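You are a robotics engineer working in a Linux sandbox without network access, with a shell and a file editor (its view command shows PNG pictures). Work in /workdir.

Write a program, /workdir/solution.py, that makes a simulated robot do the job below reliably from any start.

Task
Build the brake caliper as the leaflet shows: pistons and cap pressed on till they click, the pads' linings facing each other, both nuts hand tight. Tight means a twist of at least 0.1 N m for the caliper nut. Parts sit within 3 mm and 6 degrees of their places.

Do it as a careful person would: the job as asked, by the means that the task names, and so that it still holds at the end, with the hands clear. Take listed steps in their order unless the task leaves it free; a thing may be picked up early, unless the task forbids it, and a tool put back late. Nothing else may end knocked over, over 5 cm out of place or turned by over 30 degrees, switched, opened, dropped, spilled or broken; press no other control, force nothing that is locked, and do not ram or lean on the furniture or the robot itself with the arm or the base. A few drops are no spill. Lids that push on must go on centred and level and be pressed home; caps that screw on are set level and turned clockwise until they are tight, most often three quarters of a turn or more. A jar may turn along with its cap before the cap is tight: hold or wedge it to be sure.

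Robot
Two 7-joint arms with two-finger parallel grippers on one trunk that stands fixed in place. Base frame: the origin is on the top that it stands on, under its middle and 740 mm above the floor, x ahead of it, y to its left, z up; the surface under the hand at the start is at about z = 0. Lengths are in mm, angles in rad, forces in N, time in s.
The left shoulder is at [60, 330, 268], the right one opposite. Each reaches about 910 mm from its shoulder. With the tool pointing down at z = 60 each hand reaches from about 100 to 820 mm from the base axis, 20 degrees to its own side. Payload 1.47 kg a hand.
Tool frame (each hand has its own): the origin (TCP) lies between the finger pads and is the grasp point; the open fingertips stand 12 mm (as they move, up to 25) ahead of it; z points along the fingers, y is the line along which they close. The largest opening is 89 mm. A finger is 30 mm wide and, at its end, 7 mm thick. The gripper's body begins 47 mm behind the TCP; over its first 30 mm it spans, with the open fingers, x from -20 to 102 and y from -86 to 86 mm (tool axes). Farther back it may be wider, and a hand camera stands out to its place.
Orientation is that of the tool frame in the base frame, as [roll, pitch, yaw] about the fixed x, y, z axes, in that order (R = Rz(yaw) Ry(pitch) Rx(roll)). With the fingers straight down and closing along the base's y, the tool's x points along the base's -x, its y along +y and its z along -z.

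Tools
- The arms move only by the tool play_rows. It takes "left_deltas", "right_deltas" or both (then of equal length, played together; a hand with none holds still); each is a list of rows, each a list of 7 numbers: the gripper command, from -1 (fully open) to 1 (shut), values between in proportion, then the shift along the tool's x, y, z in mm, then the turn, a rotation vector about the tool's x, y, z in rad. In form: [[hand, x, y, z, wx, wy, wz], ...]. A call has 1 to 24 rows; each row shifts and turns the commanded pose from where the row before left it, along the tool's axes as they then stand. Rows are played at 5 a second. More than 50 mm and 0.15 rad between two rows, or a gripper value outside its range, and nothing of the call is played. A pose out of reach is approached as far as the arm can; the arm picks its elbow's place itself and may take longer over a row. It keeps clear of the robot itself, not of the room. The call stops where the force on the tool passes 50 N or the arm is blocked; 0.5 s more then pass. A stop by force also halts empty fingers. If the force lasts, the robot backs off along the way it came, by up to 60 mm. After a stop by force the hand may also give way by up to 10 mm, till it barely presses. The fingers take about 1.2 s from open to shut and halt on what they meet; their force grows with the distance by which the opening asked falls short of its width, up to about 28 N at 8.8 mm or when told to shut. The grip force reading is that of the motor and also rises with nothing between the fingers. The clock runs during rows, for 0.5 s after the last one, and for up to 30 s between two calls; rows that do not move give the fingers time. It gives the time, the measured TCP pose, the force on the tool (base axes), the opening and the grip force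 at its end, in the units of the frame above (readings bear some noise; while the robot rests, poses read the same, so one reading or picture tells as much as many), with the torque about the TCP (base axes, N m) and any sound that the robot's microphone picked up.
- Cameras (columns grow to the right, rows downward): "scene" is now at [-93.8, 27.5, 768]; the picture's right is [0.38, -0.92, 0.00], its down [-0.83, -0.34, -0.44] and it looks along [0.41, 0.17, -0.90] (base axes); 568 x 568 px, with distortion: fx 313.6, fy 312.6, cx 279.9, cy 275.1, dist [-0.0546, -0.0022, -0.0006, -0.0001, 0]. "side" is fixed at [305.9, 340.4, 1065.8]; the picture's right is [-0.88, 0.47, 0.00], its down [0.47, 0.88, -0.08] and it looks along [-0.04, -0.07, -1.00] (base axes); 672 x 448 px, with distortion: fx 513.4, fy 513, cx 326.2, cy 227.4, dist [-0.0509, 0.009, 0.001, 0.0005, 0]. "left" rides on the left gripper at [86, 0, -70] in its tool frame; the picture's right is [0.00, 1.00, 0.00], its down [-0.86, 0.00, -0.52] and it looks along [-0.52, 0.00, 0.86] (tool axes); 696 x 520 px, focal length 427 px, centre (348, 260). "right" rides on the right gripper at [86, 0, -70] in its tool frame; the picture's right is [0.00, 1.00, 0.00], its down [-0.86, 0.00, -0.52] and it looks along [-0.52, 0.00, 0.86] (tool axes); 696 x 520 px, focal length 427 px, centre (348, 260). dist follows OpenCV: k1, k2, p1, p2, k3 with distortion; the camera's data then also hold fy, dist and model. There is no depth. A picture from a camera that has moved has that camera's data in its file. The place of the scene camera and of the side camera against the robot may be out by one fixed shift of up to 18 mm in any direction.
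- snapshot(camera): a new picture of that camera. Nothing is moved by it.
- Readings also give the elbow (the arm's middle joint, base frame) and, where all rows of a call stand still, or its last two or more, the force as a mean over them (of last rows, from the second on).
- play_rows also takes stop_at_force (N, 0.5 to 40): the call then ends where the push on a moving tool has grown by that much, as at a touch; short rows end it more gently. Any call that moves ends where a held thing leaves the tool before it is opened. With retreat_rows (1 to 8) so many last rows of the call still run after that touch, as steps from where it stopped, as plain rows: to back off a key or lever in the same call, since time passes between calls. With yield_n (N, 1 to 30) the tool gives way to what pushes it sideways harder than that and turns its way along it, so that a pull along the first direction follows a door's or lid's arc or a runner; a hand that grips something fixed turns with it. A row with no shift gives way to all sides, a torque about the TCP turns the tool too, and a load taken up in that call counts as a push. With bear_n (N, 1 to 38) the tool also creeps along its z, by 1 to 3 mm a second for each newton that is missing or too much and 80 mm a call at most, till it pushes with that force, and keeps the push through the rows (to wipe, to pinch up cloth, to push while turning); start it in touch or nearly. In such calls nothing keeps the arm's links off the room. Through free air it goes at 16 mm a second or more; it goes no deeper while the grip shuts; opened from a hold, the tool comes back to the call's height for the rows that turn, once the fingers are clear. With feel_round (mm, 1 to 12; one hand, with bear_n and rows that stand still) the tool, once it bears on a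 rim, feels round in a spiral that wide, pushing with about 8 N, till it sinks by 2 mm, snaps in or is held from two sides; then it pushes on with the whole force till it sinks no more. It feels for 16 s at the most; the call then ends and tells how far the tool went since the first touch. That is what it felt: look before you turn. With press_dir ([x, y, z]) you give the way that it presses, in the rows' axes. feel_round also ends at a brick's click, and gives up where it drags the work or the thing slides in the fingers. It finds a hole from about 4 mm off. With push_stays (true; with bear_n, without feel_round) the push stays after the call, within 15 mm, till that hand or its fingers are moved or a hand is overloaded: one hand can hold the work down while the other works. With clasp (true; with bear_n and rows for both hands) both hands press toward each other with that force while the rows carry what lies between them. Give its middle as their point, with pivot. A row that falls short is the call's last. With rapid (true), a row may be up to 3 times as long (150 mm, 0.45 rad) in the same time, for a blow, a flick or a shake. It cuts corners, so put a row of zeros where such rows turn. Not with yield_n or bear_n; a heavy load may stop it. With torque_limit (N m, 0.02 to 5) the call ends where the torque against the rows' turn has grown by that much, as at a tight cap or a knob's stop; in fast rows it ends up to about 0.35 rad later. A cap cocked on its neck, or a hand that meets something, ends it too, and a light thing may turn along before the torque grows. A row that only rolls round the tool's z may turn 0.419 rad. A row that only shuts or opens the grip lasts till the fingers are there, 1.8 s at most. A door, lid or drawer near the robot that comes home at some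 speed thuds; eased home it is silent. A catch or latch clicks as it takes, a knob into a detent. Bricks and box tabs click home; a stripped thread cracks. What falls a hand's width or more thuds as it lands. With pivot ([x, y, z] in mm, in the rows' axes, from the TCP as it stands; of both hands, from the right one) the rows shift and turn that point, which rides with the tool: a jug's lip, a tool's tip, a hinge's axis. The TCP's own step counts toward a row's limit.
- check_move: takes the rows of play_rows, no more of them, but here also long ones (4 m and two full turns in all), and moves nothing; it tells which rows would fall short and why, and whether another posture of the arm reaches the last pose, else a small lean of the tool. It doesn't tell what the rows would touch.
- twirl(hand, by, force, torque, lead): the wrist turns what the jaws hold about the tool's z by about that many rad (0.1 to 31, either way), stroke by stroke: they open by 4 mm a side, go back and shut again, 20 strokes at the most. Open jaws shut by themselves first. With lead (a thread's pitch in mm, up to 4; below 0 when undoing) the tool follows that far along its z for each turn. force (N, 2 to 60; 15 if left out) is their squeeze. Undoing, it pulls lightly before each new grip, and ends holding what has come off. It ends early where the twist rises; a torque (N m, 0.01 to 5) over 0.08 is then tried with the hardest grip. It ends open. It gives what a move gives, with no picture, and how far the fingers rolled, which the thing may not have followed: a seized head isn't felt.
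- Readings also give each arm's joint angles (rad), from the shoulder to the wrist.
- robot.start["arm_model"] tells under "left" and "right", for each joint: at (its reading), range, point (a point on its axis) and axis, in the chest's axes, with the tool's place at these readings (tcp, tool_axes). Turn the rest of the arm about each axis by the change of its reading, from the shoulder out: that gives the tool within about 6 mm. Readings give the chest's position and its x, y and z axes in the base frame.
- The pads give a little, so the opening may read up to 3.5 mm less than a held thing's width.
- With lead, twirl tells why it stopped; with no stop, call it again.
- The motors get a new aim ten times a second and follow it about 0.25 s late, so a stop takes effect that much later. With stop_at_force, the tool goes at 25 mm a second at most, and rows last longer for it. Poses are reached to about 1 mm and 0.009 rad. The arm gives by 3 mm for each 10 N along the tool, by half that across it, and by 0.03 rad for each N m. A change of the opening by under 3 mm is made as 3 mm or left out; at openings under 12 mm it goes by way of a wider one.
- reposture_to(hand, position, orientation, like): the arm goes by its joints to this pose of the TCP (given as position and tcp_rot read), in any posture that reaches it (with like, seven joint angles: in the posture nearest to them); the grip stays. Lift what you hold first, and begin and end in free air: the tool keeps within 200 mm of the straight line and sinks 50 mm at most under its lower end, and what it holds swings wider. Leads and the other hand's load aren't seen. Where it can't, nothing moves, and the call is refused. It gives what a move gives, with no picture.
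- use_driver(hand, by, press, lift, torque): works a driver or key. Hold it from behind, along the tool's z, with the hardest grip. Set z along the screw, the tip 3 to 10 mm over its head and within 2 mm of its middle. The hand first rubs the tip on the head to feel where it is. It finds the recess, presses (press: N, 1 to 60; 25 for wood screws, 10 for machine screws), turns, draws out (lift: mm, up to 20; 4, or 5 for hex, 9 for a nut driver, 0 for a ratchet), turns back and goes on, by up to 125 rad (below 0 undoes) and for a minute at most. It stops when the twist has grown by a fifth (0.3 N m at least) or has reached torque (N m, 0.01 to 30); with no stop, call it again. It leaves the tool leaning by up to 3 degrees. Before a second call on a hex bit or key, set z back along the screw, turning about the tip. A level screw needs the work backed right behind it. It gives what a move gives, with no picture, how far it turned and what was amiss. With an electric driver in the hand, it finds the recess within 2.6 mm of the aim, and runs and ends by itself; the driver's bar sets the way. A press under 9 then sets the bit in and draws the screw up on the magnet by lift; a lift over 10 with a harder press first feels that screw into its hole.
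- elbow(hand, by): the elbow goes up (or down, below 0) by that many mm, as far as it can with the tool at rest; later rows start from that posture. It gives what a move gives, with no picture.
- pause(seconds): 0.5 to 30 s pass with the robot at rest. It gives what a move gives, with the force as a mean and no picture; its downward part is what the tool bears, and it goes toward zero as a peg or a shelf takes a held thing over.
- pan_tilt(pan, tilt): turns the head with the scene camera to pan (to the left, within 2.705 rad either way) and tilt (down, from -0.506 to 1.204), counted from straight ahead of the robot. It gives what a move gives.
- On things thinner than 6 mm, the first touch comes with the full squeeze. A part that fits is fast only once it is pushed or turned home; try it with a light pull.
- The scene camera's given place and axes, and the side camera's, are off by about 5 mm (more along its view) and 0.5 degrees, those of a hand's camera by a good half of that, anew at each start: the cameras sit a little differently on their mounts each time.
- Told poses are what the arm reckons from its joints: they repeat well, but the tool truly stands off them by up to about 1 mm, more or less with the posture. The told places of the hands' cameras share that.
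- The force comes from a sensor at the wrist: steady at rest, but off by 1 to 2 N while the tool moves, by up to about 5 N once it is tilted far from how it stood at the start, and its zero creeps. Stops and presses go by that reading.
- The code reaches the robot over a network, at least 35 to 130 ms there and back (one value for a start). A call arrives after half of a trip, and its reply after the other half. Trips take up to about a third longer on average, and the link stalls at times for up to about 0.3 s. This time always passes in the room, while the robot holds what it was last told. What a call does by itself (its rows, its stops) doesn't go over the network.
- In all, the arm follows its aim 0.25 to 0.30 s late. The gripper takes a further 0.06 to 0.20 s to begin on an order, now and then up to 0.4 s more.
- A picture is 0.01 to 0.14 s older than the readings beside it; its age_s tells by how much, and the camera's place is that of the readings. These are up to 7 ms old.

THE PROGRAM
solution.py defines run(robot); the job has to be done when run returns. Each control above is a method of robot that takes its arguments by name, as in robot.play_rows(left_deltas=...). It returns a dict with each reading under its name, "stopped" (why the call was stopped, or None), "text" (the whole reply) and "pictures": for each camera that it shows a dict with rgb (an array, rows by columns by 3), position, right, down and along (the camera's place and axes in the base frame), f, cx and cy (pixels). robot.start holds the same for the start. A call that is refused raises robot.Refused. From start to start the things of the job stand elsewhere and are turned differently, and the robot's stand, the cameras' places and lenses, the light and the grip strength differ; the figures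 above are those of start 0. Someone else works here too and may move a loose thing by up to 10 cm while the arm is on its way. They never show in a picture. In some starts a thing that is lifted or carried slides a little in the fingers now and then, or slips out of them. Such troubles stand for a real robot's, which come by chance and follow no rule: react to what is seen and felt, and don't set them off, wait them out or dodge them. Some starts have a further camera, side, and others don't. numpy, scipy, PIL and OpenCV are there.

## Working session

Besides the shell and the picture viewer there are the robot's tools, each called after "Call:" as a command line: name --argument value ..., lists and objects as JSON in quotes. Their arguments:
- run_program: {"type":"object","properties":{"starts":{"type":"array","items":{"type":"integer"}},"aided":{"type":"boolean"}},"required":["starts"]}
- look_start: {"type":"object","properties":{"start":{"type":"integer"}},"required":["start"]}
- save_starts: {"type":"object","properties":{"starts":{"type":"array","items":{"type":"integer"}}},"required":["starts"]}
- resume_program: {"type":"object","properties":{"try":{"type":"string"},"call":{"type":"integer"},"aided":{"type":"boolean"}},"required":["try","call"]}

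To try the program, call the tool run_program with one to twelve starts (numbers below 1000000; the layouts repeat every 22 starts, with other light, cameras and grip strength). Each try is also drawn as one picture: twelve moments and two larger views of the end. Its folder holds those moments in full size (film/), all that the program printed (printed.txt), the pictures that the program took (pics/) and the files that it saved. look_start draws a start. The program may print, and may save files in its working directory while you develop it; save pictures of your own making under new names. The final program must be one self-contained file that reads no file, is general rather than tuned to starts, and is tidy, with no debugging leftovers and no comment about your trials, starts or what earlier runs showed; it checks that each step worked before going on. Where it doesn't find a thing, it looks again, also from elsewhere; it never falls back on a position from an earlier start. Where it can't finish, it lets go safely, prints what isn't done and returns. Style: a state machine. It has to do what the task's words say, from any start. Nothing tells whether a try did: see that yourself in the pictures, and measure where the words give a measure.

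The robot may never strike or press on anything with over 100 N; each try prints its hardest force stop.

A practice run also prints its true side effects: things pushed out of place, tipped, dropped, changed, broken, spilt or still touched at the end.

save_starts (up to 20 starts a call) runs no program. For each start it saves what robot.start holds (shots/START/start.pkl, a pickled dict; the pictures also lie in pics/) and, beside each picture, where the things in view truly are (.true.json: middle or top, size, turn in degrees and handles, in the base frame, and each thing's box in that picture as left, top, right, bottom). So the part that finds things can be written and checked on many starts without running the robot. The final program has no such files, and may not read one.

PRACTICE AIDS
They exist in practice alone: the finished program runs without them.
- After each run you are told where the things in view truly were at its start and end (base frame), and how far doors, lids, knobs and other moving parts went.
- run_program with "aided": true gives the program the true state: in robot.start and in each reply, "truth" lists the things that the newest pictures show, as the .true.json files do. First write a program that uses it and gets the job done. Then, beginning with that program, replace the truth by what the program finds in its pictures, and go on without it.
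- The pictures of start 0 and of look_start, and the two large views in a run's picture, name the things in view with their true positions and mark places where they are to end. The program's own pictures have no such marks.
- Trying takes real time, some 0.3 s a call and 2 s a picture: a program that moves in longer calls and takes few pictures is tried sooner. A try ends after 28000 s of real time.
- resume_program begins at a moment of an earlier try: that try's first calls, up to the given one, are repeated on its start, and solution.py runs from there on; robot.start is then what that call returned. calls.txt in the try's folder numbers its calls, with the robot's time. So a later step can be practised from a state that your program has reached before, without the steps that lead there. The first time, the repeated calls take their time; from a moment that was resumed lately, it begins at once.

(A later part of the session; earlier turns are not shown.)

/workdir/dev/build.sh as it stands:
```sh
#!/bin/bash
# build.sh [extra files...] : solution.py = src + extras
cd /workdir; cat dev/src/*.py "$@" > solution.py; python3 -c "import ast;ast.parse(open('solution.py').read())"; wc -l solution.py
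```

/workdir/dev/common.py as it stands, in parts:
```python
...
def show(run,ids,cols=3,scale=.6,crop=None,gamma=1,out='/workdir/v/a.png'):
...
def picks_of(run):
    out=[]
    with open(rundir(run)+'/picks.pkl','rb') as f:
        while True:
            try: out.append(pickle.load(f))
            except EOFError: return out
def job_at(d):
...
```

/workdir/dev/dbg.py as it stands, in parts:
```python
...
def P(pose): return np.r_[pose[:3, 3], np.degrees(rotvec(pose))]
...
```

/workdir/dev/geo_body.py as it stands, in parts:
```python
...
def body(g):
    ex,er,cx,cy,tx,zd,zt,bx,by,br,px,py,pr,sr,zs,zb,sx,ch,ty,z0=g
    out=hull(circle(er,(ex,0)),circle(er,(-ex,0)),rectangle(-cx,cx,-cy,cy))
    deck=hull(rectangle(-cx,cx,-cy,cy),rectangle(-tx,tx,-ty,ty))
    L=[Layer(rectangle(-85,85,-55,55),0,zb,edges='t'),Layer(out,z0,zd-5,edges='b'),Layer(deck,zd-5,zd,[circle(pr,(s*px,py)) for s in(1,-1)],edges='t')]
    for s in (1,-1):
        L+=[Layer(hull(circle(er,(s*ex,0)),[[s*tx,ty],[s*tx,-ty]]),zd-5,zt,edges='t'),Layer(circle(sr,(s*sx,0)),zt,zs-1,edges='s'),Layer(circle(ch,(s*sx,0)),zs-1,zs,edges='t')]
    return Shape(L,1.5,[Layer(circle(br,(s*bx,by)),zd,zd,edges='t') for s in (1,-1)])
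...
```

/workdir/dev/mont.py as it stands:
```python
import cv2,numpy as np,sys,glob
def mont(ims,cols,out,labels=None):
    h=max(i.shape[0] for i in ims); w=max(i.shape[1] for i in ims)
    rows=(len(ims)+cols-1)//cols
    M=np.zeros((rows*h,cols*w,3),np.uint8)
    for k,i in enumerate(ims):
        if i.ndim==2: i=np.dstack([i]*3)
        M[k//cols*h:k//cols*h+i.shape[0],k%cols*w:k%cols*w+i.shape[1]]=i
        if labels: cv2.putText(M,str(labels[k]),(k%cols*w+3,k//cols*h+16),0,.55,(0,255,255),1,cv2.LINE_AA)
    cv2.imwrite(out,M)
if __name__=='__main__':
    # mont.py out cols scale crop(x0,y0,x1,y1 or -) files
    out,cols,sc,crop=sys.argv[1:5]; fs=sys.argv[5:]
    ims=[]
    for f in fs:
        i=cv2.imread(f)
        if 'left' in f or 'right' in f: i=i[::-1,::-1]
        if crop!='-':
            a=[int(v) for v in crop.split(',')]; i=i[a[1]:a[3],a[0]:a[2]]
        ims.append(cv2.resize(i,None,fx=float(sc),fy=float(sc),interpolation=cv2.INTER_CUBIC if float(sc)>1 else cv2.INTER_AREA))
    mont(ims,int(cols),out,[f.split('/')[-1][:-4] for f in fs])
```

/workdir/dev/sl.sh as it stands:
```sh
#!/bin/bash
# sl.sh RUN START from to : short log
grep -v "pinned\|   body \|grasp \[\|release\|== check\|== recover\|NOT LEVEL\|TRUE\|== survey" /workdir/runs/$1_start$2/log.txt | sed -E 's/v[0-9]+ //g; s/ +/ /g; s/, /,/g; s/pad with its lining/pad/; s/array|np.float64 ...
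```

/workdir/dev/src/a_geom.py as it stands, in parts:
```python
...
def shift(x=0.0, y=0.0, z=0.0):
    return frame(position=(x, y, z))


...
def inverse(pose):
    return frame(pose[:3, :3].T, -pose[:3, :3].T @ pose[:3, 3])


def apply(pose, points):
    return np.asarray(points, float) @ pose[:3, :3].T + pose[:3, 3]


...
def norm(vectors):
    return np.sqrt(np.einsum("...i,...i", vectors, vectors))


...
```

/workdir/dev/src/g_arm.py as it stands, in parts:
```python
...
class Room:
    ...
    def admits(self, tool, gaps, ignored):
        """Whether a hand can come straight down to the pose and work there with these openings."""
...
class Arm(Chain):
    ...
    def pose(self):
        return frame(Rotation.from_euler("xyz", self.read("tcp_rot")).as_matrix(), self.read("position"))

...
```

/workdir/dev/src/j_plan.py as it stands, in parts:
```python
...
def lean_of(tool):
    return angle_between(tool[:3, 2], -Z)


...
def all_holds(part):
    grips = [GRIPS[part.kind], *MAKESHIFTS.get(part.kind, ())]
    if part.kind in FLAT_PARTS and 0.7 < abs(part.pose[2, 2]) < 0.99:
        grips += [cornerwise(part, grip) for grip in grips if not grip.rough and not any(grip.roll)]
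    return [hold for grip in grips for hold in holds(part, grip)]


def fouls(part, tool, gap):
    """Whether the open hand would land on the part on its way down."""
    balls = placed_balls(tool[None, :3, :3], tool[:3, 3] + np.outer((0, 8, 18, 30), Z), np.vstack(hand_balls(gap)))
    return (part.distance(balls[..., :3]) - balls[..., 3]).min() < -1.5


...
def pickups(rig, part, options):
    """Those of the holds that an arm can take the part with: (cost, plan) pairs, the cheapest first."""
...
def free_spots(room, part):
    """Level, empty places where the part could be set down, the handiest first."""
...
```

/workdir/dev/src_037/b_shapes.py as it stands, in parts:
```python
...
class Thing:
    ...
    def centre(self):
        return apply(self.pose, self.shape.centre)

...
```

```bash
cd /workdir; dev/build.sh /workdir/dev/dbg.py; cp solution.py dev/solution_041.py; rm -rf dev/src_041; cp -r dev/src dev/src_041
```

```text
2144 solution.py
```

Call:
run_program --starts '[412,413,414,415,416,417,418,419,420,421,422,426]'

```text
start 412: the program ran to its end; ended at 1151 s after 516 calls; force stops 0; side effects: none; picture: runs/041_start412/film.png
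truly, at the start (base frame, mm): caliper body middle [232.0, 203.0, 60.0], turned -48.0 degrees; pad pin middle [175.0, 390.0, 32.0], turned -90.0 degrees; brake pad middle [271.0, 490.0, 23.0], turned -90.0 degrees; pad pin middle [175.0, 350.0, 32.0], turned -90.0 degrees; brake pad middle [271.0, 380.0, 23.0], turned 90.0 degrees; outer caliper half middle [225.0, 47.0, 32.0], turned 172.0 degrees; brake piston middle [175.0, 510.0, 20.0], turned -90.0 degrees; caliper nut middle [332.0, 6.0, 8.0], turned 80.0 degrees; brake piston middle [175.0, 447.0, 20.0], turned -90.0 degrees; caliper nut middle [143.0, -95.0, 15.0], turned -40.0 degrees; bleed nipple cap middle [201.0, -63.0, 16.0], turned 111.0 degrees; orange t-shirt middle [467.0, -48.0, 44.0], its own corners (two of the hem, then the upper outer ends) [[373.0, -56.0, 4.0], [477.0, -29.0, 2.0], [386.0, -177.0, 12.0], [398.0, 12.0, 1.0]], the middle of its top edge [577.0, -80.0, 5.0], 12% lying open; caliper parts board middle [225.0, -15.0, 9.0], turned -90.0 degrees; brake caliper leaflet middle [463.0, 349.0, 133.0], turned -88.0 degrees
truly, at the end (base frame, mm): caliper body middle [232.0, 203.0, 60.0], turned -48.0 degrees; pad pin middle [175.0, 390.0, 32.0], turned -90.0 degrees; brake pad middle [271.0, 490.0, 23.0], turned -90.0 degrees; pad pin middle [175.0, 350.0, 32.0], turned -90.0 degrees; brake pad middle [271.0, 380.0, 23.0], turned 90.0 degrees; outer caliper half middle [225.0, 47.0, 32.0], turned 172.0 degrees; brake piston middle [240.0, 185.0, 49.0], turned 155.0 degrees; caliper nut middle [332.0, 6.0, 8.0], turned 80.0 degrees; brake piston middle [254.0, 285.0, 11.0], turned 94.0 degrees; caliper nut middle [143.0, -95.0, 15.0], turned -40.0 degrees; bleed nipple cap middle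 [201.0, -63.0, 16.0], turned 111.0 degrees; orange t-shirt middle [467.0, -48.0, 44.0], its own corners (two of the hem, then the upper outer ends) [[373.0, -56.0, 4.0], [477.0, -29.0, 2.0], [386.0, -177.0, 12.0], [398.0, 12.0, 1.0]], the middle of its top edge [577.0, -80.0, 5.0], 12% lying open
Setback: the piston slipped out of the fingers
Setback: no way to take the piston
Setback: the piston is not where it was
Setback: the piston is not where it was
Setback: the piston is not where it was
Setback: no way to take the piston
Setback: the piston is not where it was
Setback: the piston is not where it was
Setback: the piston is not where it was
Not done: piston, pin, pin, pad with its lining up, pad with its lining down, outer half, nut, nut, cap

start 413: the program ran to its end; ended at 1561 s after 733 calls; force stops 0; side effects: none; picture: runs/041_start413/film.png
truly, at the start (base frame, mm): caliper body middle [201.0, -48.0, 60.0], turned 101.0 degrees; pad pin middle [225.0, 140.0, 32.0], turned -90.0 degrees; brake pad middle [321.0, 240.0, 23.0], turned -90.0 degrees; pad pin middle [225.0, 100.0, 32.0], turned -90.0 degrees; brake pad middle [321.0, 130.0, 23.0], turned 90.0 degrees; outer caliper half middle [337.0, -257.0, 33.0], turned -172.0 degrees; brake piston middle [225.0, 260.0, 20.0], turned -90.0 degrees; caliper nut middle [210.0, -160.0, 8.0], turned 97.0 degrees; brake piston middle [225.0, 197.0, 20.0], turned -90.0 degrees; caliper nut middle [261.0, -353.0, 15.0], turned 109.0 degrees; bleed nipple cap middle [235.0, -225.0, 16.0], turned -20.0 degrees; brake caliper leaflet middle [539.0, 109.0, 133.0], turned -83.0 degrees; brake pad board middle [275.0, 185.0, 12.0], turned -90.0 degrees; orange t-shirt middle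 [517.0, -297.0, 44.0], its own corners (two of the hem, then the upper outer ends) [[423.0, -306.0, 4.0], [527.0, -278.0, 2.0], [436.0, -426.0, 12.0], [448.0, -238.0, 1.0]], the middle of its top edge [627.0, -330.0, 5.0], 12% lying open
truly, at the end (base frame, mm): caliper body middle [201.0, -48.0, 60.0], turned 101.0 degrees; pad pin middle [176.0, -27.0, 61.0], turned 5.0 degrees; brake pad middle [198.0, -49.0, 65.0], turned 101.0 degrees; pad pin middle [185.0, -78.0, 61.0], turned -124.0 degrees; brake pad middle [199.0, -49.0, 74.0], turned -79.0 degrees; outer caliper half middle [201.0, -48.0, 102.0], turned -79.0 degrees; brake piston middle [203.0, -29.0, 49.0], turned -133.0 degrees; caliper nut middle [211.0, -104.0, 112.0], turned -150.0 degrees; brake piston middle [210.0, -65.0, 49.0], turned 139.0 degrees; caliper nut middle [190.0, 8.0, 112.0], turned 75.0 degrees; bleed nipple cap middle [201.0, -48.0, 119.0], turned -39.0 degrees; orange t-shirt middle [517.0, -297.0, 44.0], its own corners (two of the hem, then the upper outer ends) [[423.0, -306.0, 4.0], [527.0, -278.0, 2.0], [436.0, -426.0, 12.0], [448.0, -238.0, 1.0]], the middle of its top edge [627.0, -330.0, 5.0], 12% lying open; caliper parts board middle [275.0, -265.0, 9.0], turned -90.0 degrees
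Setback: the pad with its lining down slipped out of the fingers
The caliper is built.

start 414: the program ran to its end; ended at 1825 s after 937 calls; force stops 0; side effects: none; picture: runs/041_start414/film.png
truly, at the start (base frame, mm): caliper body middle [222.0, 13.0, 60.0], turned -170.0 degrees; pad pin middle [175.0, 190.0, 32.0], turned -90.0 degrees; brake pad middle [271.0, 290.0, 23.0], turned -90.0 degrees; pad pin middle [175.0, 150.0, 32.0], turned -90.0 degrees; brake pad middle [271.0, 180.0, 23.0], turned 90.0 degrees; outer caliper half middle [276.0, -261.0, 33.0], turned 158.0 degrees; brake piston middle [175.0, 310.0, 20.0], turned -90.0 degrees; caliper nut middle [168.0, -303.0, 15.0], turned 58.0 degrees; brake piston middle [175.0, 247.0, 20.0], turned -90.0 degrees; caliper nut middle [117.0, -174.0, 8.0], turned 72.0 degrees; bleed nipple cap middle [133.0, -205.0, 16.0], turned 98.0 degrees; brake caliper leaflet middle [485.0, 114.0, 133.0], turned -78.0 degrees; brake pad board middle [225.0, 235.0, 12.0], turned -90.0 degrees; orange t-shirt middle [467.0, -248.0, 44.0], its own corners (two of the hem, then the upper outer ends) [[373.0, -256.0, 4.0], [477.0, -229.0, 2.0], [386.0, -377.0, 12.0], [398.0, -188.0, 1.0]], the middle of its top edge [577.0, -280.0, 5.0], 12% lying open
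truly, at the end (base frame, mm): caliper body middle [222.0, 13.0, 60.0], turned -170.0 degrees; pad pin middle [200.0, -11.0, 61.0], turned -134.0 degrees; brake pad middle [223.0, 11.0, 65.0], turned -170.0 degrees; pad pin middle [251.0, -2.0, 61.0], turned -158.0 degrees; brake pad middle [222.0, 12.0, 74.0], turned 11.0 degrees; outer caliper half middle [222.0, 13.0, 102.0], turned -170.0 degrees; brake piston middle [203.0, 16.0, 49.0], turned 102.0 degrees; caliper nut middle [166.0, 3.0, 112.0], turned 12.0 degrees; brake piston middle [239.0, 23.0, 49.0], turned -20.0 degrees; caliper nut middle [278.0, 24.0, 112.0], turned 178.0 degrees; bleed nipple cap middle [222.0, 13.0, 119.0], turned 0.0 degrees; orange t-shirt middle [467.0, -248.0, 44.0], its own corners (two of the hem, then the upper outer ends) [[373.0, -256.0, 4.0], [477.0, -229.0, 2.0], [386.0, -377.0, 12.0], [398.0, -188.0, 1.0]], the middle of its top edge [577.0, -280.0, 5.0], 12% lying open; caliper parts board middle [218.0, -209.0, 9.0], turned -90.0 degrees
Setback: the fingers missed the nut
The caliper is built.

start 415: the program ran to its end; ended at 1130 s after 526 calls; force stops 0; side effects: none; picture: runs/041_start415/film.png
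truly, at the start (base frame, mm): caliper body middle [268.0, 41.0, 60.0], turned 37.0 degrees; pad pin middle [227.0, 250.0, 32.0], turned -89.0 degrees; brake pad middle [322.0, 352.0, 23.0], turned -89.0 degrees; pad pin middle [228.0, 211.0, 32.0], turned -89.0 degrees; brake pad middle [324.0, 242.0, 23.0], turned 91.0 degrees; outer caliper half middle [341.0, -285.0, 28.0], turned -112.0 degrees; caliper nut middle [241.0, -205.0, 15.0], turned -44.0 degrees; brake piston middle [266.0, 202.0, 20.0], turned -92.0 degrees; caliper nut middle [210.0, -144.0, 15.0], turned -98.0 degrees; bleed nipple cap middle [219.0, -264.0, 16.0], turned -2.0 degrees; brake caliper leaflet middle [522.0, 191.0, 133.0], turned -94.0 degrees; brake pad board middle [277.0, 296.0, 12.0], turned -89.0 degrees; orange t-shirt middle [517.0, -198.0, 44.0], its own corners (two of the hem, then the upper outer ends) [[423.0, -206.0, 4.0], [527.0, -179.0, 2.0], [436.0, -327.0, 12.0], [448.0, -138.0, 1.0]], the middle of its top edge [627.0, -230.0, 5.0], 12% lying open; caliper parts board middle [288.0, -186.0, 9.0], turned -95.0 degrees
truly, at the end (base frame, mm): caliper body middle [268.0, 41.0, 60.0], turned 37.0 degrees; pad pin middle [235.0, 42.0, 61.0], turned -89.0 degrees; brake pad middle [266.0, 43.0, 65.0], turned 37.0 degrees; pad pin middle [276.0, 73.0, 61.0], turned -96.0 degrees; brake pad middle [267.0, 43.0, 74.0], turned -143.0 degrees; outer caliper half middle [268.0, 41.0, 102.0], turned 37.0 degrees; caliper nut middle [313.0, 75.0, 112.0], turned -21.0 degrees; brake piston middle [257.0, 25.0, 49.0], turned -41.0 degrees; caliper nut middle [223.0, 7.0, 112.0], turned -80.0 degrees; bleed nipple cap middle [268.0, 41.0, 119.0], turned 32.0 degrees;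 orange t-shirt middle [517.0, -198.0, 44.0], its own corners (two of the hem, then the upper outer ends) [[423.0, -206.0, 4.0], [527.0, -179.0, 2.0], [436.0, -327.0, 12.0], [448.0, -138.0, 1.0]], the middle of its top edge [627.0, -230.0, 5.0], 12% lying open; caliper parts board middle [288.0, -186.0, 9.0], turned -95.0 degrees
The caliper is built.

start 416: the program ran to its end; ended at 1202 s after 565 calls; force stops 0; side effects: none; picture: runs/041_start416/film.png
truly, at the start (base frame, mm): caliper body middle [176.0, 15.0, 60.0], turned -86.0 degrees; brake pad middle [271.0, 290.0, 23.0], turned -90.0 degrees; brake pad middle [271.0, 180.0, 23.0], turned 90.0 degrees; outer caliper half middle [259.0, -280.0, 34.0], turned -155.0 degrees; brake piston middle [175.0, 310.0, 20.0], turned -90.0 degrees; caliper nut middle [153.0, -226.0, 15.0], turned 2.0 degrees; brake piston middle [144.0, 228.0, 20.0], turned 24.0 degrees; caliper nut middle [179.0, -135.0, 15.0], turned -18.0 degrees; bleed nipple cap middle [161.0, -178.0, 16.0], turned -41.0 degrees; brake caliper leaflet middle [483.0, 75.0, 133.0], turned -87.0 degrees; orange t-shirt middle [467.0, -248.0, 44.0], its own corners (two of the hem, then the upper outer ends) [[373.0, -256.0, 4.0], [477.0, -229.0, 2.0], [386.0, -377.0, 12.0], [398.0, -188.0, 1.0]], the middle of its top edge [577.0, -280.0, 5.0], 12% lying open; brake pad board middle [225.0, 235.0, 12.0], turned -90.0 degrees
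truly, at the end (base frame, mm): caliper body middle [177.0, 15.0, 60.0], turned -86.0 degrees; pad pin middle [195.0, 42.0, 61.0], turned -110.0 degrees; brake pad middle [178.0, 15.0, 65.0], turned -86.0 degrees; brake pad middle [178.0, 15.0, 74.0], turned 94.0 degrees; outer caliper half middle [176.0, 14.0, 102.0], turned 93.0 degrees; brake piston middle [172.0, -4.0, 49.0], turned -140.0 degrees; caliper nut middle [173.0, 72.0, 112.0], turned -127.0 degrees; brake piston middle [169.0, 33.0, 49.0], turned -59.0 degrees; caliper nut middle [180.0, -42.0, 112.0], turned -38.0 degrees; bleed nipple cap middle [176.0, 14.0, 119.0], turned -60.0 degrees; orange t-shirt middle [467.0, -248.0, 44.0], its own corners (two of the hem, then the upper outer ends) [[373.0, -256.0, 4.0], [477.0, -229.0, 2.0], [386.0, -377.0, 12.0], [398.0, -188.0, 1.0]], the middle of its top edge [577.0, -280.0, 5.0], 12% lying open; caliper parts board middle [239.0, -232.0, 9.0], turned -99.0 degrees
The caliper is built.

start 417: the program ran to its end; ended at 1411 s after 639 calls; force stops 0; side effects: none; picture: runs/041_start417/film.png
truly, at the start (base frame, mm): caliper body middle [183.0, 203.0, 60.0], turned 95.0 degrees; pad pin middle [175.0, 390.0, 32.0], turned -90.0 degrees; brake pad middle [271.0, 490.0, 23.0], turned -90.0 degrees; brake pad middle [271.0, 380.0, 23.0], turned 90.0 degrees; outer caliper half middle [264.0, 54.0, 27.0], turned -10.0 degrees; brake piston middle [175.0, 510.0, 20.0], turned -90.0 degrees; caliper nut middle [136.0, 45.0, 15.0], turned 44.0 degrees; brake piston middle [175.0, 447.0, 20.0], turned -90.0 degrees; caliper nut middle [214.0, -59.0, 15.0], turned 76.0 degrees; bleed nipple cap middle [159.0, -118.0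, 7.0], turned 113.0 degrees; orange t-shirt middle [467.0, -48.0, 44.0], its own corners (two of the hem, then the upper outer ends) [[373.0, -56.0, 4.0], [477.0, -29.0, 2.0], [386.0, -177.0, 12.0], [398.0, 12.0, 1.0]], the middle of its top edge [577.0, -80.0, 5.0], 12% lying open; brake caliper leaflet middle [464.0, 357.0, 133.0], turned -81.0 degrees; caliper parts board middle [225.0, -15.0, 9.0], turned -90.0 degrees
truly, at the end (base frame, mm): caliper body middle [183.0, 203.0, 60.0], turned 95.0 degrees; brake pad middle [181.0, 203.0, 65.0], turned 95.0 degrees; brake pad middle [181.0, 203.0, 74.0], turned -85.0 degrees; outer caliper half middle [183.0, 204.0, 102.0], turned -85.0 degrees; brake piston middle [191.0, 185.0, 49.0], turned 171.0 degrees; caliper nut middle [188.0, 146.0, 112.0], turned 37.0 degrees; brake piston middle [188.0, 222.0, 49.0], turned -177.0 degrees; caliper nut middle [179.0, 260.0, 112.0], turned 69.0 degrees; bleed nipple cap middle [183.0, 204.0, 119.0], turned 158.0 degrees; orange t-shirt middle [467.0, -48.0, 44.0], its own corners (two of the hem, then the upper outer ends) [[373.0, -56.0, 4.0], [477.0, -29.0, 2.0], [386.0, -177.0, 12.0], [398.0, 12.0, 1.0]], the middle of its top edge [577.0, -80.0, 5.0], 12% lying open
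The caliper is built.

start 418: the program ran to its end; ended at 1401 s after 656 calls; force stops 0; side effects: none; picture: runs/041_start418/film.png
truly, at the start (base frame, mm): caliper body middle [264.0, 190.0, 60.0], turned 180.0 degrees; pad pin middle [172.0, 382.0, 32.0], turned -95.0 degrees; brake pad middle [276.0, 474.0, 23.0], turned -95.0 degrees; pad pin middle [169.0, 342.0, 32.0], turned -95.0 degrees; brake pad middle [267.0, 364.0, 23.0], turned 85.0 degrees; outer caliper half middle [206.0, 65.0, 30.0], turned 12.0 degrees; brake piston middle [182.0, 502.0, 20.0], turned -95.0 degrees; caliper nut middle [168.0, -97.0, 15.0], turned 120.0 degrees; brake piston middle [177.0, 439.0, 20.0], turned -95.0 degrees; caliper nut middle [139.0, -24.0, 8.0], turned 58.0 degrees; bleed nipple cap middle [222.0, -85.0, 16.0], turned 9.0 degrees; orange t-shirt middle [467.0, -48.0, 44.0], its own corners (two of the hem, then the upper outer ends) [[373.0, -56.0, 4.0], [477.0, -29.0, 2.0], [386.0, -177.0, 12.0], [398.0, 12.0, 1.0]], the middle of its top edge [577.0, -80.0, 5.0], 12% lying open; brake caliper leaflet middle [503.0, 331.0, 133.0], turned -95.0 degrees; caliper parts board middle [242.0, -28.0, 9.0], turned -107.0 degrees; brake pad board middle [226.0, 423.0, 12.0], turned -95.0 degrees
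truly, at the end (base frame, mm): caliper body middle [264.0, 190.0, 60.0], turned -180.0 degrees; pad pin middle [238.0, 169.0, 61.0], turned 118.0 degrees; brake pad middle [264.0, 187.0, 65.0], turned 180.0 degrees; pad pin middle [290.0, 169.0, 61.0], turned -170.0 degrees; brake pad middle [265.0, 187.0, 74.0], turned 0.0 degrees; outer caliper half middle [264.0, 189.0, 102.0], turned 0.0 degrees; brake piston middle [282.0, 196.0, 49.0], turned -47.0 degrees; caliper nut middle [207.0, 190.0, 112.0], turned 137.0 degrees; brake piston middle [245.0, 196.0, 49.0], turned 105.0 degrees; caliper nut middle [321.0, 190.0, 112.0], turned 78.0 degrees; bleed nipple cap middle [264.0, 189.0, 119.0], turned 27.0 degrees; orange t-shirt middle [467.0, -48.0, 44.0], its own corners (two of the hem, then the upper outer ends) [[373.0, -56.0, 4.0], [477.0, -29.0, 2.0], [386.0, -177.0, 12.0], [398.0, 12.0, 1.0]], the middle of its top edge [577.0, -80.0, 5.0], 12% lying open
Setback: the fingers missed the nut
The caliper is built.

start 419: the program ran to its end; ended at 1576 s after 755 calls; force stops 0; side effects: none; picture: runs/041_start419/film.png
truly, at the start (base frame, mm): caliper body middle [212.0, 222.0, 60.0], turned -178.0 degrees; pad pin middle [178.0, 402.0, 32.0], turned -91.0 degrees; brake pad middle [276.0, 500.0, 23.0], turned -91.0 degrees; pad pin middle [177.0, 362.0, 32.0], turned -91.0 degrees; brake pad middle [274.0, 390.0, 23.0], turned 89.0 degrees; outer caliper half middle [323.0, 61.0, 24.0], turned -82.0 degrees; brake piston middle [180.0, 522.0, 20.0], turned -91.0 degrees; caliper nut middle [164.0, 2.0, 15.0], turned 85.0 degrees; brake piston middle [179.0, 459.0, 20.0], turned -91.0 degrees; caliper nut middle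 [224.0, -62.0, 15.0], turned -141.0 degrees; bleed nipple cap middle [203.0, 11.0, 16.0], turned 91.0 degrees; orange t-shirt middle [467.0, -48.0, 44.0], its own corners (two of the hem, then the upper outer ends) [[373.0, -56.0, 4.0], [477.0, -29.0, 2.0], [386.0, -177.0, 12.0], [398.0, 12.0, 1.0]], the middle of its top edge [577.0, -80.0, 5.0], 12% lying open; brake caliper leaflet middle [503.0, 342.0, 133.0], turned -91.0 degrees; caliper parts board middle [222.0, -4.0, 9.0], turned -87.0 degrees; brake pad board middle [229.0, 446.0, 12.0], turned -91.0 degrees
truly, at the end (base frame, mm): caliper body middle [212.0, 222.0, 60.0], turned -178.0 degrees; pad pin middle [187.0, 201.0, 61.0], turned -149.0 degrees; brake pad middle [212.0, 220.0, 65.0], turned -178.0 degrees; pad pin middle [239.0, 202.0, 61.0], turned -31.0 degrees; brake pad middle [213.0, 220.0, 74.0], turned 2.0 degrees; outer caliper half middle [211.0, 222.0, 102.0], turned 2.0 degrees; brake piston middle [194.0, 228.0, 49.0], turned -173.0 degrees; caliper nut middle [155.0, 221.0, 112.0], turned 65.0 degrees; brake piston middle [230.0, 229.0, 49.0], turned -118.0 degrees; caliper nut middle [269.0, 224.0, 112.0], turned -130.0 degrees; bleed nipple cap middle [211.0, 222.0, 119.0], turned 104.0 degrees; orange t-shirt middle [464.0, -42.0, 40.0], its own corners (two of the hem, then the upper outer ends) [[372.0, -56.0, 3.0], [477.0, -29.0, 2.0], [388.0, -178.0, 12.0], [398.0, 12.0, 1.0]], the middle of its top edge [577.0, -80.0, 5.0], 13% lying open
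Setback: the nut slipped out of the fingers
Setback: the right arm falls short
The caliper is built.

start 420: the program ran to its end; ended at 1199 s after 536 calls; force stops 0; side effects: none; picture: runs/041_start420/film.png
truly, at the start (base frame, mm): caliper body middle [219.0, 175.0, 60.0], turned 3.0 degrees; pad pin middle [175.0, 390.0, 32.0], turned -90.0 degrees; brake pad middle [271.0, 490.0, 23.0], turned -90.0 degrees; pad pin middle [175.0, 350.0, 32.0], turned -90.0 degrees; brake pad middle [271.0, 380.0, 23.0], turned 90.0 degrees; outer caliper half middle [144.0, -98.0, 27.0], turned 138.0 degrees; brake piston middle [215.0, 481.0, 20.0], turned 3.0 degrees; caliper nut middle [325.0, -2.0, 6.0], turned -113.0 degrees; brake piston middle [211.0, 386.0, 20.0], turned -103.0 degrees; caliper nut middle [213.0, 60.0, 15.0], turned -139.0 degrees; bleed nipple cap middle [188.0, -9.0, 16.0], turned 85.0 degrees; orange t-shirt middle [467.0, -48.0, 44.0], its own corners (two of the hem, then the upper outer ends) [[373.0, -56.0, 4.0], [477.0, -29.0, 2.0], [386.0, -177.0, 12.0], [398.0, 12.0, 1.0]], the middle of its top edge [577.0, -80.0, 5.0], 12% lying open; brake caliper leaflet middle [472.0, 314.0, 133.0], turned -100.0 degrees; caliper parts board middle [225.0, -15.0, 9.0], turned -90.0 degrees
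truly, at the end (base frame, mm): caliper body middle [219.0, 175.0, 60.0], turned 3.0 degrees; pad pin middle [244.0, 196.0, 61.0], turned -139.0 degrees; brake pad middle [219.0, 177.0, 65.0], turned 3.0 degrees; pad pin middle [193.0, 194.0, 61.0], turned 125.0 degrees; brake pad middle [220.0, 177.0, 74.0], turned -177.0 degrees; outer caliper half middle [219.0, 175.0, 102.0], turned -178.0 degrees; brake piston middle [201.0, 168.0, 49.0], turned -168.0 degrees; caliper nut middle [162.0, 172.0, 112.0], turned -99.0 degrees; brake piston middle [238.0, 170.0, 49.0], turned -98.0 degrees; caliper nut middle [276.0, 178.0, 112.0], turned -128.0 degrees; bleed nipple cap middle [219.0, 175.0, 119.0], turned 99.0 degrees; orange t-shirt middle [467.0, -48.0, 44.0], its own corners (two of the hem, then the upper outer ends) [[373.0, -56.0, 4.0], [477.0, -29.0, 2.0], [386.0, -177.0, 12.0], [398.0, 12.0, 1.0]], the middle of its top edge [577.0, -80.0, 5.0], 12% lying open
The caliper is built.

start 421: the program ran to its end; ended at 1501 s after 814 calls; force stops 0; side effects: none; picture: runs/041_start421/film.png
truly, at the start (base frame, mm): caliper body middle [193.0, 3.0, 60.0], turned -110.0 degrees; pad pin middle [175.0, 190.0, 32.0], turned -90.0 degrees; brake pad middle [271.0, 290.0, 23.0], turned -90.0 degrees; pad pin middle [175.0, 150.0, 32.0], turned -90.0 degrees; brake pad middle [271.0, 180.0, 23.0], turned 90.0 degrees; outer caliper half middle [268.0, -350.0, 25.0], turned -49.0 degrees; brake piston middle [175.0, 310.0, 20.0], turned -90.0 degrees; caliper nut middle [275.0, -245.0, 15.0], turned -55.0 degrees; brake piston middle [175.0, 247.0, 20.0], turned -90.0 degrees; caliper nut middle [210.0, -222.0, 15.0],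 turned 60.0 degrees; bleed nipple cap middle [145.0, -263.0, 16.0], turned -13.0 degrees; brake caliper leaflet middle [493.0, 97.0, 133.0], turned -91.0 degrees; brake pad board middle [225.0, 235.0, 12.0], turned -90.0 degrees; orange t-shirt middle [467.0, -247.0, 44.0], its own corners (two of the hem, then the upper outer ends) [[373.0, -256.0, 4.0], [477.0, -228.0, 2.0], [386.0, -376.0, 12.0], [398.0, -188.0, 1.0]], the middle of its top edge [577.0, -280.0, 5.0], 12% lying open; caliper parts board middle [224.0, -235.0, 9.0], turned -94.0 degrees
truly, at the end (base frame, mm): caliper body middle [193.0, 3.0, 60.0], turned -110.0 degrees; pad pin middle [204.0, -28.0, 61.0], turned -105.0 degrees; brake pad middle [195.0, 3.0, 65.0], turned -109.0 degrees; pad pin middle [221.0, 21.0, 61.0], turned -122.0 degrees; brake pad middle [195.0, 2.0, 74.0], turned 71.0 degrees; outer caliper half middle [193.0, 3.0, 102.0], turned 70.0 degrees; brake piston middle [194.0, 22.0, 49.0], turned -20.0 degrees; caliper nut middle [174.0, -51.0, 112.0], turned -47.0 degrees; brake piston middle [181.0, -12.0, 49.0], turned -127.0 degrees; caliper nut middle [212.0, 57.0, 112.0], turned 30.0 degrees; bleed nipple cap middle [193.0, 3.0, 119.0], turned -92.0 degrees; orange t-shirt middle [467.0, -247.0, 44.0], its own corners (two of the hem, then the upper outer ends) [[373.0, -256.0, 4.0], [477.0, -228.0, 2.0], [386.0, -376.0, 12.0], [398.0, -188.0, 1.0]], the middle of its top edge [577.0, -280.0, 5.0], 12% lying open; caliper parts board middle [225.0, -235.0, 9.0], turned -94.0 degrees
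Setback: the piston slipped out of the fingers
The caliper is built.

start 422: the program ran to its end; ended at 1179 s after 575 calls; force stops 0; side effects: none; picture: runs/041_start422/film.png
truly, at the start (base frame, mm): caliper body middle [166.0, -104.0, 60.0], turned 55.0 degrees; pad pin middle [175.0, 90.0, 32.0], turned -90.0 degrees; brake pad middle [271.0, 190.0, 23.0], turned -90.0 degrees; pad pin middle [175.0, 50.0, 32.0], turned -90.0 degrees; brake pad middle [271.0, 80.0, 23.0], turned 90.0 degrees; outer caliper half middle [261.0, -404.0, 28.0], turned -90.0 degrees; brake piston middle [175.0, 210.0, 20.0], turned -90.0 degrees; caliper nut middle [309.0, -237.0, 10.0], turned 37.0 degrees; brake piston middle [175.0, 147.0, 20.0], turned -90.0 degrees; caliper nut middle [182.0, -431.0, 8.0], turned 177.0 degrees; bleed nipple cap middle [323.0, -352.0, 7.0], turned -42.0 degrees; brake caliper leaflet middle [497.0, -18.0, 133.0], turned -80.0 degrees; orange t-shirt middle [467.0, -348.0, 44.0], its own corners (two of the hem, then the upper outer ends) [[373.0, -356.0, 4.0], [477.0, -329.0, 2.0], [386.0, -477.0, 12.0], [398.0, -288.0, 1.0]], the middle of its top edge [577.0, -380.0, 5.0], 12% lying open; brake pad board middle [225.0, 135.0, 12.0], turned -90.0 degrees; caliper parts board middle [215.0, -320.0, 9.0], turned -87.0 degrees
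truly, at the end (base frame, mm): caliper body middle [166.0, -104.0, 60.0], turned 55.0 degrees; pad pin middle [134.0, -113.0, 61.0], turned -8.0 degrees; brake pad middle [164.0, -103.0, 65.0], turned 55.0 degrees; pad pin middle [164.0, -71.0, 61.0], turned -12.0 degrees; brake pad middle [164.0, -103.0, 74.0], turned -125.0 degrees; outer caliper half middle [166.0, -103.0, 102.0], turned 55.0 degrees; brake piston middle [181.0, -92.0, 49.0], turned -48.0 degrees; caliper nut middle [199.0, -57.0, 112.0], turned 149.0 degrees; brake piston middle [160.0, -123.0, 49.0], turned -74.0 degrees; caliper nut middle [133.0, -151.0, 112.0], turned -77.0 degrees; bleed nipple cap middle [166.0, -103.0, 119.0], turned -5.0 degrees; orange t-shirt middle [467.0, -348.0, 44.0], its own corners (two of the hem, then the upper outer ends) [[373.0, -356.0, 4.0], [477.0, -329.0, 2.0], [386.0, -477.0, 12.0], [398.0, -288.0, 1.0]], the middle of its top edge [577.0, -380.0, 5.0], 12% lying open; caliper parts board middle [215.0, -320.0, 9.0], turned -87.0 degrees
The caliper is built.

start 426: the program ran to its end; ended at 1348 s after 624 calls; force stops 0; side effects: none; picture: runs/041_start426/film.png
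truly, at the start (base frame, mm): caliper body middle [260.0, 29.0, 60.0], turned -4.0 degrees; brake pad middle [271.0, 290.0, 23.0], turned -90.0 degrees; brake pad middle [271.0, 180.0, 23.0], turned 90.0 degrees; outer caliper half middle [215.0, -250.0, 31.0], turned 97.0 degrees; brake piston middle [175.0, 310.0, 20.0], turned -90.0 degrees; caliper nut middle [192.0, -131.0, 15.0], turned -172.0 degrees; brake piston middle [175.0, 247.0, 20.0], turned -90.0 degrees; caliper nut middle [138.0, -220.0, 10.0], turned 178.0 degrees; bleed nipple cap middle [130.0, -185.0, 7.0], turned 177.0 degrees; brake caliper leaflet middle [484.0, 144.0, 133.0], turned -90.0 degrees; brake pad board middle [225.0, 235.0, 12.0], turned -90.0 degrees; orange t-shirt middle [467.0, -248.0, 44.0], its own corners (two of the hem, then the upper outer ends) [[373.0, -256.0, 4.0], [477.0, -229.0, 2.0], [386.0, -377.0, 12.0], [398.0, -188.0, 1.0]], the middle of its top edge [577.0, -280.0, 5.0], 12% lying open; caliper parts board middle [235.0, -218.0, 9.0], turned -89.0 degrees
truly, at the end (base frame, mm): caliper body middle [260.0, 29.0, 60.0], turned -4.0 degrees; brake pad middle [260.0, 31.0, 65.0], turned -3.0 degrees; brake pad middle [260.0, 31.0, 74.0], turned 176.0 degrees; outer caliper half middle [261.0, 28.0, 102.0], turned 176.0 degrees; brake piston middle [278.0, 21.0, 49.0], turned -95.0 degrees; caliper nut middle [317.0, 25.0, 112.0], turned 178.0 degrees; brake piston middle [241.0, 24.0, 49.0], turned -33.0 degrees; caliper nut middle [203.0, 32.0, 112.0], turned 13.0 degrees; bleed nipple cap middle [260.0, 28.0, 119.0], turned 141.0 degrees; orange t-shirt middle [467.0, -248.0, 44.0], its own corners (two of the hem, then the upper outer ends) [[373.0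, -256.0, 4.0], [477.0, -229.0, 2.0], [386.0, -377.0, 12.0], [398.0, -188.0, 1.0]], the middle of its top edge [577.0, -280.0, 5.0], 12% lying open; caliper parts board middle [239.0, -219.0, 9.0], turned -88.0 degrees
Setback: the fingers do not get down to the cap
The caliper is built.
```

```bash
cd /workdir; dev/sl.sh 041 412; grep "== survey\|rummage" runs/041_start412/log.txt | sed -E 's/eaflet.*r half[^ ]* [^ ]* [^ ]*//; s/pin\[.*//' | cut -c1-170; grep -B1 "== inspect\|!! inspect" runs/041_start412/log.txt | grep -o "v[0-9]* v[0-9]*" | tr '\n' ';'; grep -o "^v[0-9]* v[0-9]* [0-9]* *pinned" runs/041_start412/log.txt | tr '\n' ';'
```

```text
106 == inspect piston cpu1 [175.2 447.0 19.2] tilt 0.0 score 0.87
130 == pick piston cpu9 left [-16.4 0. 33.8] lean 20.1 gap 31.9 27.9 q6 1.6 
132 !! insert ('the piston slipped out of the fingers')
226 rummage cpu 40.2 [254. 283.7 8.0] -1.0 0.64
264 == inspect piston cpu3 [175.0 510.2 19.7] tilt 0.0 score 0.89
281 == pick piston cpu2 left [ 0. 0. 34.8] lean 0.1 gap 31.7 28.0 q6 1.7 
314 == insert piston cpu1 q6 1.05
332 == press piston cpu1 True
356 == inspect piston cpu2 [255. 284.6 8.9] tilt 177.5 score 0.66
356 !! pick ('no way to take the piston')
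463 !! inspect ('the piston is not where it was')
586 !! inspect ('the piston is not where it was')
702 !! inspect ('the piston is not where it was')
811 == inspect piston cpu6 [ 487.5 -147.4 6.2] tilt 24.6 score 0.55
811 !! pick ('no way to take the piston')
918 !! inspect ('the piston is not where it was')
1032 !! inspect ('the piston is not where it was')
1132 !! inspect ('the piston is not where it was')
1150 == finish piston cpu3
v0 v1 v2 v3 57 == survey piston cpu52  piston[175, 447, 20]0.90 piston[175, 509, 20]0.89 
v9 v10 v11 v12 177 == survey piston cpu62  piston[174, 509, 20]0.85 piston[255, 285, 11]0.56 
226    rummage cpu 40.21 [254.   283.78   8.09] -1.0 0.64
v28 v29 v30 v31 410 == survey piston cpu69  piston[325, -3, 16]0.55 
v36 v37 v38 v39 522 == survey piston cpu79  piston[410, -186, 16]0.53 
v44 v45 v46 v47 638 == survey piston cpu77  piston[427, -181, 15]0.53 
v52 v53 v54 v55 741 == survey piston cpu86  piston[465, -164, 15]0.61 
v60 v61 v62 v63 868 == survey piston cpu82  piston[295, 334, 27]0.53 
v68 v69 v70 v71 976 == survey piston cpu87  piston[156, 335, 26]0.54 
v76 v77 v78 v79 1079 == survey piston cpu97  piston[395, -74, 15]0.62 
v6 v7 106    pinned;v15 v16 226    pinned;v17 v18 264    pinned;v26 v27 356    pinned;v34 v35 463    pinned;v42 v43 586    pinned;v50 v51 702    pinned;v58 v59 811    pinned;v66 v67 918    pinned;v74 v75 1032    pinned;v82 v83 1132    pinned;
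```

```bash
cd /workdir/dev; cat > t.py <<'EOF'
from common import *
show((41,412),[26,27,15,30,31,38],3,.6)
job=job_at(picks_of((41,412))[2]); part=job.part; room=job.room
print(part.centre, apply(inverse(job.body.pose),part.centre))
H=all_holds(part); print(len(H)); P=pickups(job.rig,part,H); print(len(P))
for c,p in P[:40:4]: print(round(c,1),p.arm.name,round(np.degrees(lean_of(part.pose@inverse(p.grasp)))),p.opening)
print(len(free_spots(room,part)))
EOF
python3 t.py
```

```text
[255.   284.62   8.98] [-45.07  71.87   9.83]
1008
0
12
```

View /workdir/v/a.png

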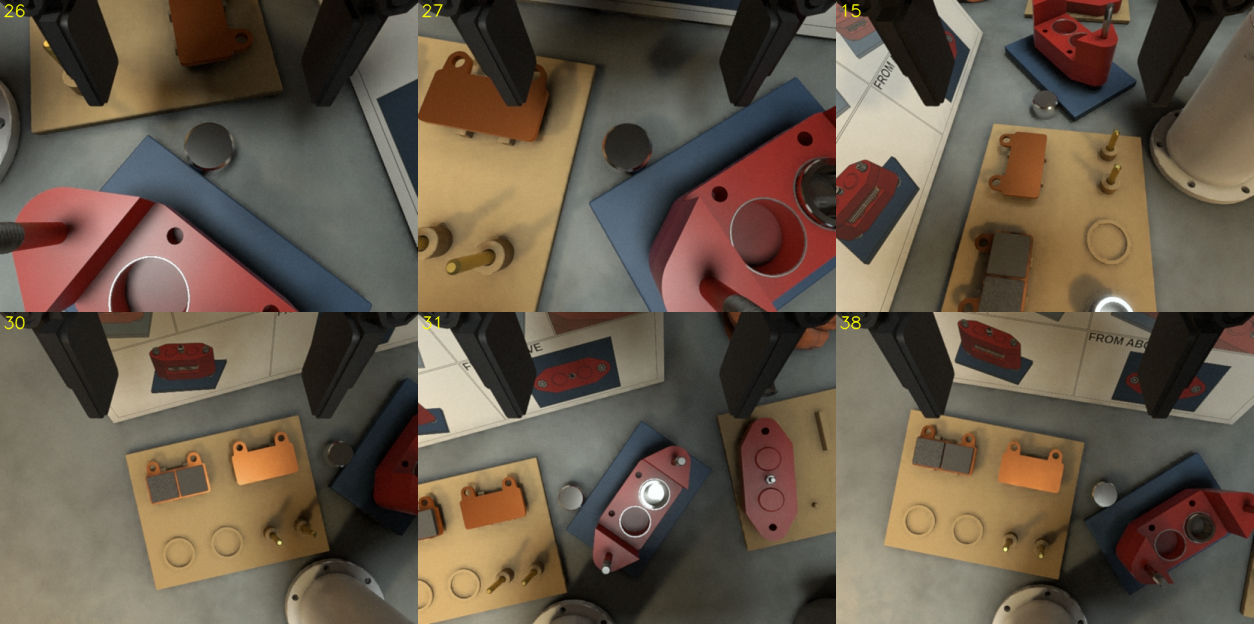

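```bash
cd /workdir/dev; sed -n '42,52p;60,175p' src/b_shapes.py; cat > t.py <<'EOF'
from common import *
job=job_at(picks_of((41,412))[2]); part=job.part; room=job.room
print([(t.kind.name,t.centre.round()) for t in room.things if norm(t.centre-part.centre)<130])
import collections; C=collections.Counter()
for pen,hold,grip in all_holds(part):
    for sh in (0,.3,.7):
        tool=shift(z=sh*grip.inset)@hold
        C[sh,room.admits(tool,(32,40),[part]),fouls(part,tool,40)]+=1
print(C)
EOF
python3 t.py
```

```text
PISTON_SHAPE = Shape([Layer(circle(15), 0, 1, edges=""), Layer(circle(16), 1, 4, edges="bs"),
                      Layer(circle(16), 4, 21.4, [circle(12.4)], "s"), Layer(circle(15.6), 21.4, 22, [circle(12.4)], "t")], 1.5)
PISTON_MOUTH = Shape([Layer(circle(12.4), 21.9, 22, edges="t")], 1.5)
PIN_SHAPE = Shape([Layer(circle(1.95), 0, 1.5, edges="b"), Layer(circle(3.4), 1.5, 43.5),
                   Layer(circle(1.95), 43.5, 45, edges="t")], 1.2)
NUT_SHAPE = Shape([Layer(circle(8.5), 0, 1.2, [circle(4.3)], "tb"),
                   Layer(circle(7.5, corners=6), 1.2, 12, [circle(4.3)], "ts")], 1.0)
CAP_SHAPE = Shape([Layer(circle(6), 0, 11.5), Layer(circle(5), 11.5, 13, edges="t")], 1.0)
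CAP_MOUTH = Shape([Layer(circle(3.7), 0, 0.1, edges="b")], 1.0)

SOCKETS = [(45, -50), (85, -50)]
LEAFLET_SHAPE = Shape([Layer(hull([(75, 0), (73, 0), (-75, 262), (-77, 261)]), -210, 210),
                       Layer(hull([(70, 0), (-118, 0), (-76, 252)]), -205, 205, edges="")], 10.0)


def resting(shape, pose):
    """The pose shifted till the shape stands on the plane z = 0 with its centre over the origin."""
    return shift(*-apply(pose, shape.centre)[:2], -apply(pose, shape.corners)[:, 2].min()) @ pose


def rests(shape, tilt=0, headings=(0,), spins=(0,)):
    """Ways to lie on the table with the given tilt of the shape's z; the angles are in degrees."""
    return [resting(shape, turn(Z * a) @ turn(Y * b) @ turn(Z * c))
            for a, b, c in np.radians(list(itertools.product(headings, [tilt], spins)))]


def tinted(lowest_hue, highest_hue, saturation):
    """A test for colours between red (hue 0) and yellow (hue 1)."""
    def test(colours, _):
        red, green, blue = np.moveaxis(colours, -1, 0)
        hue = (green - blue) / np.maximum(red - blue, 1)
        return (hue > lowest_hue) & (hue < highest_hue) & (red - blue > saturation * red + 3)
    return test


def black(colours, surroundings):
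    return colours.max(-1) < 0.7 * np.percentile(surroundings.max(-1), 70)


def grey(colours, _):
    return ~ORANGE(colours, None)


def unlikeness(colours, surroundings):
    return np.percentile(norm(np.log(colours + 15)[:, None] - np.log(surroundings + 15)), 20, axis=1)


def standing_out(colours, surroundings):
    return (unlikeness(colours, surroundings) > 0.15) & ~ORANGE(colours, None)


def chrome(colours, surroundings):
    """Much of it mirrors its surroundings, but not all."""
    return np.minimum(1, 2.5 * np.mean(unlikeness(colours, surroundings) > 0.25))


def brass(colours, surroundings):
    return standing_out(colours, surroundings) & tinted(0.4, 1.0, 0.3)(colours, None)


def any_colour(colours, _):
    return np.ones(len(colours), bool)


@dataclass(eq=False)
class Kind:
    """A sort of thing. It mostly lies in the ways `upright` and `fallen`, after a drop also in the `tumbled` ones.

    `wobble` tells how far it may tilt from them.
    """

    name: str
    shape: Shape
    colour: callable
    wobble: float
    upright: list
    fallen: list = field(default_factory=list)
    tumbled: list = field(default_factory=list)


def tumbles(shape, *tilts):
    """Ways for a flat shape to lie upside down or to lean on something."""
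    headings = range(0, 360, 10)
    return rests(shape, 180, headings) + [way for tilt in tilts for way in rests(shape, tilt, headings, (0, 90, 180, 270))]


RED, ORANGE, COPPER = tinted(-0.4, 0.2, 0.2), tinted(0.12, 0.5, 0.6), tinted(0.1, 0.7, 0.42)
FINELY, COARSELY = range(0, 180, 5), range(0, 360, 20)
LEAFLET = Kind("leaflet", LEAFLET_SHAPE, any_colour, 0.001, rests(LEAFLET_SHAPE, 90, [90], [90]))
PAD_BOARD = Kind("pad board", PAD_BOARD_SHAPE, any_colour, 0.001, rests(PAD_BOARD_SHAPE, 0, FINELY))
PARTS_BOARD = Kind("parts board", PARTS_BOARD_SHAPE, any_colour, 0.001, rests(PARTS_BOARD_SHAPE, 0, FINELY))
BODY = Kind("caliper body", BODY_SHAPE, any_colour, 0.001, rests(BODY_SHAPE, 0, FINELY))
CLOSED_BODY = replace(BODY, shape=CLOSED_BODY_SHAPE)
HALF = Kind("outer half", HALF_SHAPE, RED, 0.2, rests(HALF_SHAPE, 0, FINELY), [], tumbles(HALF_SHAPE, 35, 90, 155))
LOWER_PAD, UPPER_PAD = (Kind(f"pad with its lining {side}", shape, colour, 0.1, rests(shape, 0, range(0, 360, 6)), [],
                             tumbles(shape, 30, 65, 115, 150))
                        for side, shape, colour in (("up", LOWER_PAD_SHAPE, grey), ("down", UPPER_PAD_SHAPE, COPPER)))
PISTON = Kind("piston", PISTON_SHAPE, chrome, 0.05, rests(PISTON_SHAPE), rests(PISTON_SHAPE, 90, range(0, 360, 10)),
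              rests(PISTON_SHAPE, 180) + [way for tilt in (25, 65, 115, 155) for way in rests(PISTON_SHAPE, tilt, COARSELY)])
PIN = Kind("pin", PIN_SHAPE, brass, 0.05, rests(PIN_SHAPE), rests(PIN_SHAPE, 90, FINELY), rests(PIN_SHAPE, 70, range(0, 360, 5)))
NUT = Kind("nut", NUT_SHAPE, standing_out, 0.15, rests(NUT_SHAPE, 0, range(0, 60, 15)),
           rests(NUT_SHAPE, 37, COARSELY, (0, 30)) + rests(NUT_SHAPE, 98, COARSELY, (0, 30)), rests(NUT_SHAPE, 180, range(0, 60, 15)))
CAP = Kind("cap", CAP_SHAPE, black, 0.05, rests(CAP_SHAPE), rests(CAP_SHAPE, 90, COARSELY), rests(CAP_SHAPE, 180))
FLAT_PARTS = (LOWER_PAD, UPPER_PAD, HALF)
# These parts have much the same outline either way up; a mark on their top (1) or bottom (-1) tells which it is.
MARKS = {PISTON: (PISTON_MOUTH, 1), CAP: (CAP_MOUTH, -1), HALF: (Shape(HALF_SHAPE.layers[-2:], 1.0), 1)}


@dataclass(eq=False)
class Thing:
    kind: Kind
    pose: np.ndarray
    score: float = 0.0

    @property
    def shape(self):
        return self.kind.shape

    @property
    def centre(self):
        return apply(self.pose, self.shape.centre)

    def distance(self, points):
        return self.shape.distance(apply(inverse(self.pose), points))

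    def hides(self, points, eye):
        return self.shape.hides(*(apply(inverse(self.pose), p) for p in (points, eye)))
[('caliper body', array([232., 203.,  59.])), ('pad with its lining down', array([270., 380.,  23.])), ('piston', array([240., 185.,  48.])), ('piston', array([255., 285.,  11.])), ('pin', array([174., 350.,  31.])), ('piston', array([255., 285.,   9.]))]
Counter({(0, False, np.False_): 1008, (0.3, False, np.False_): 1008, (0.7, False, np.False_): 1008})
```

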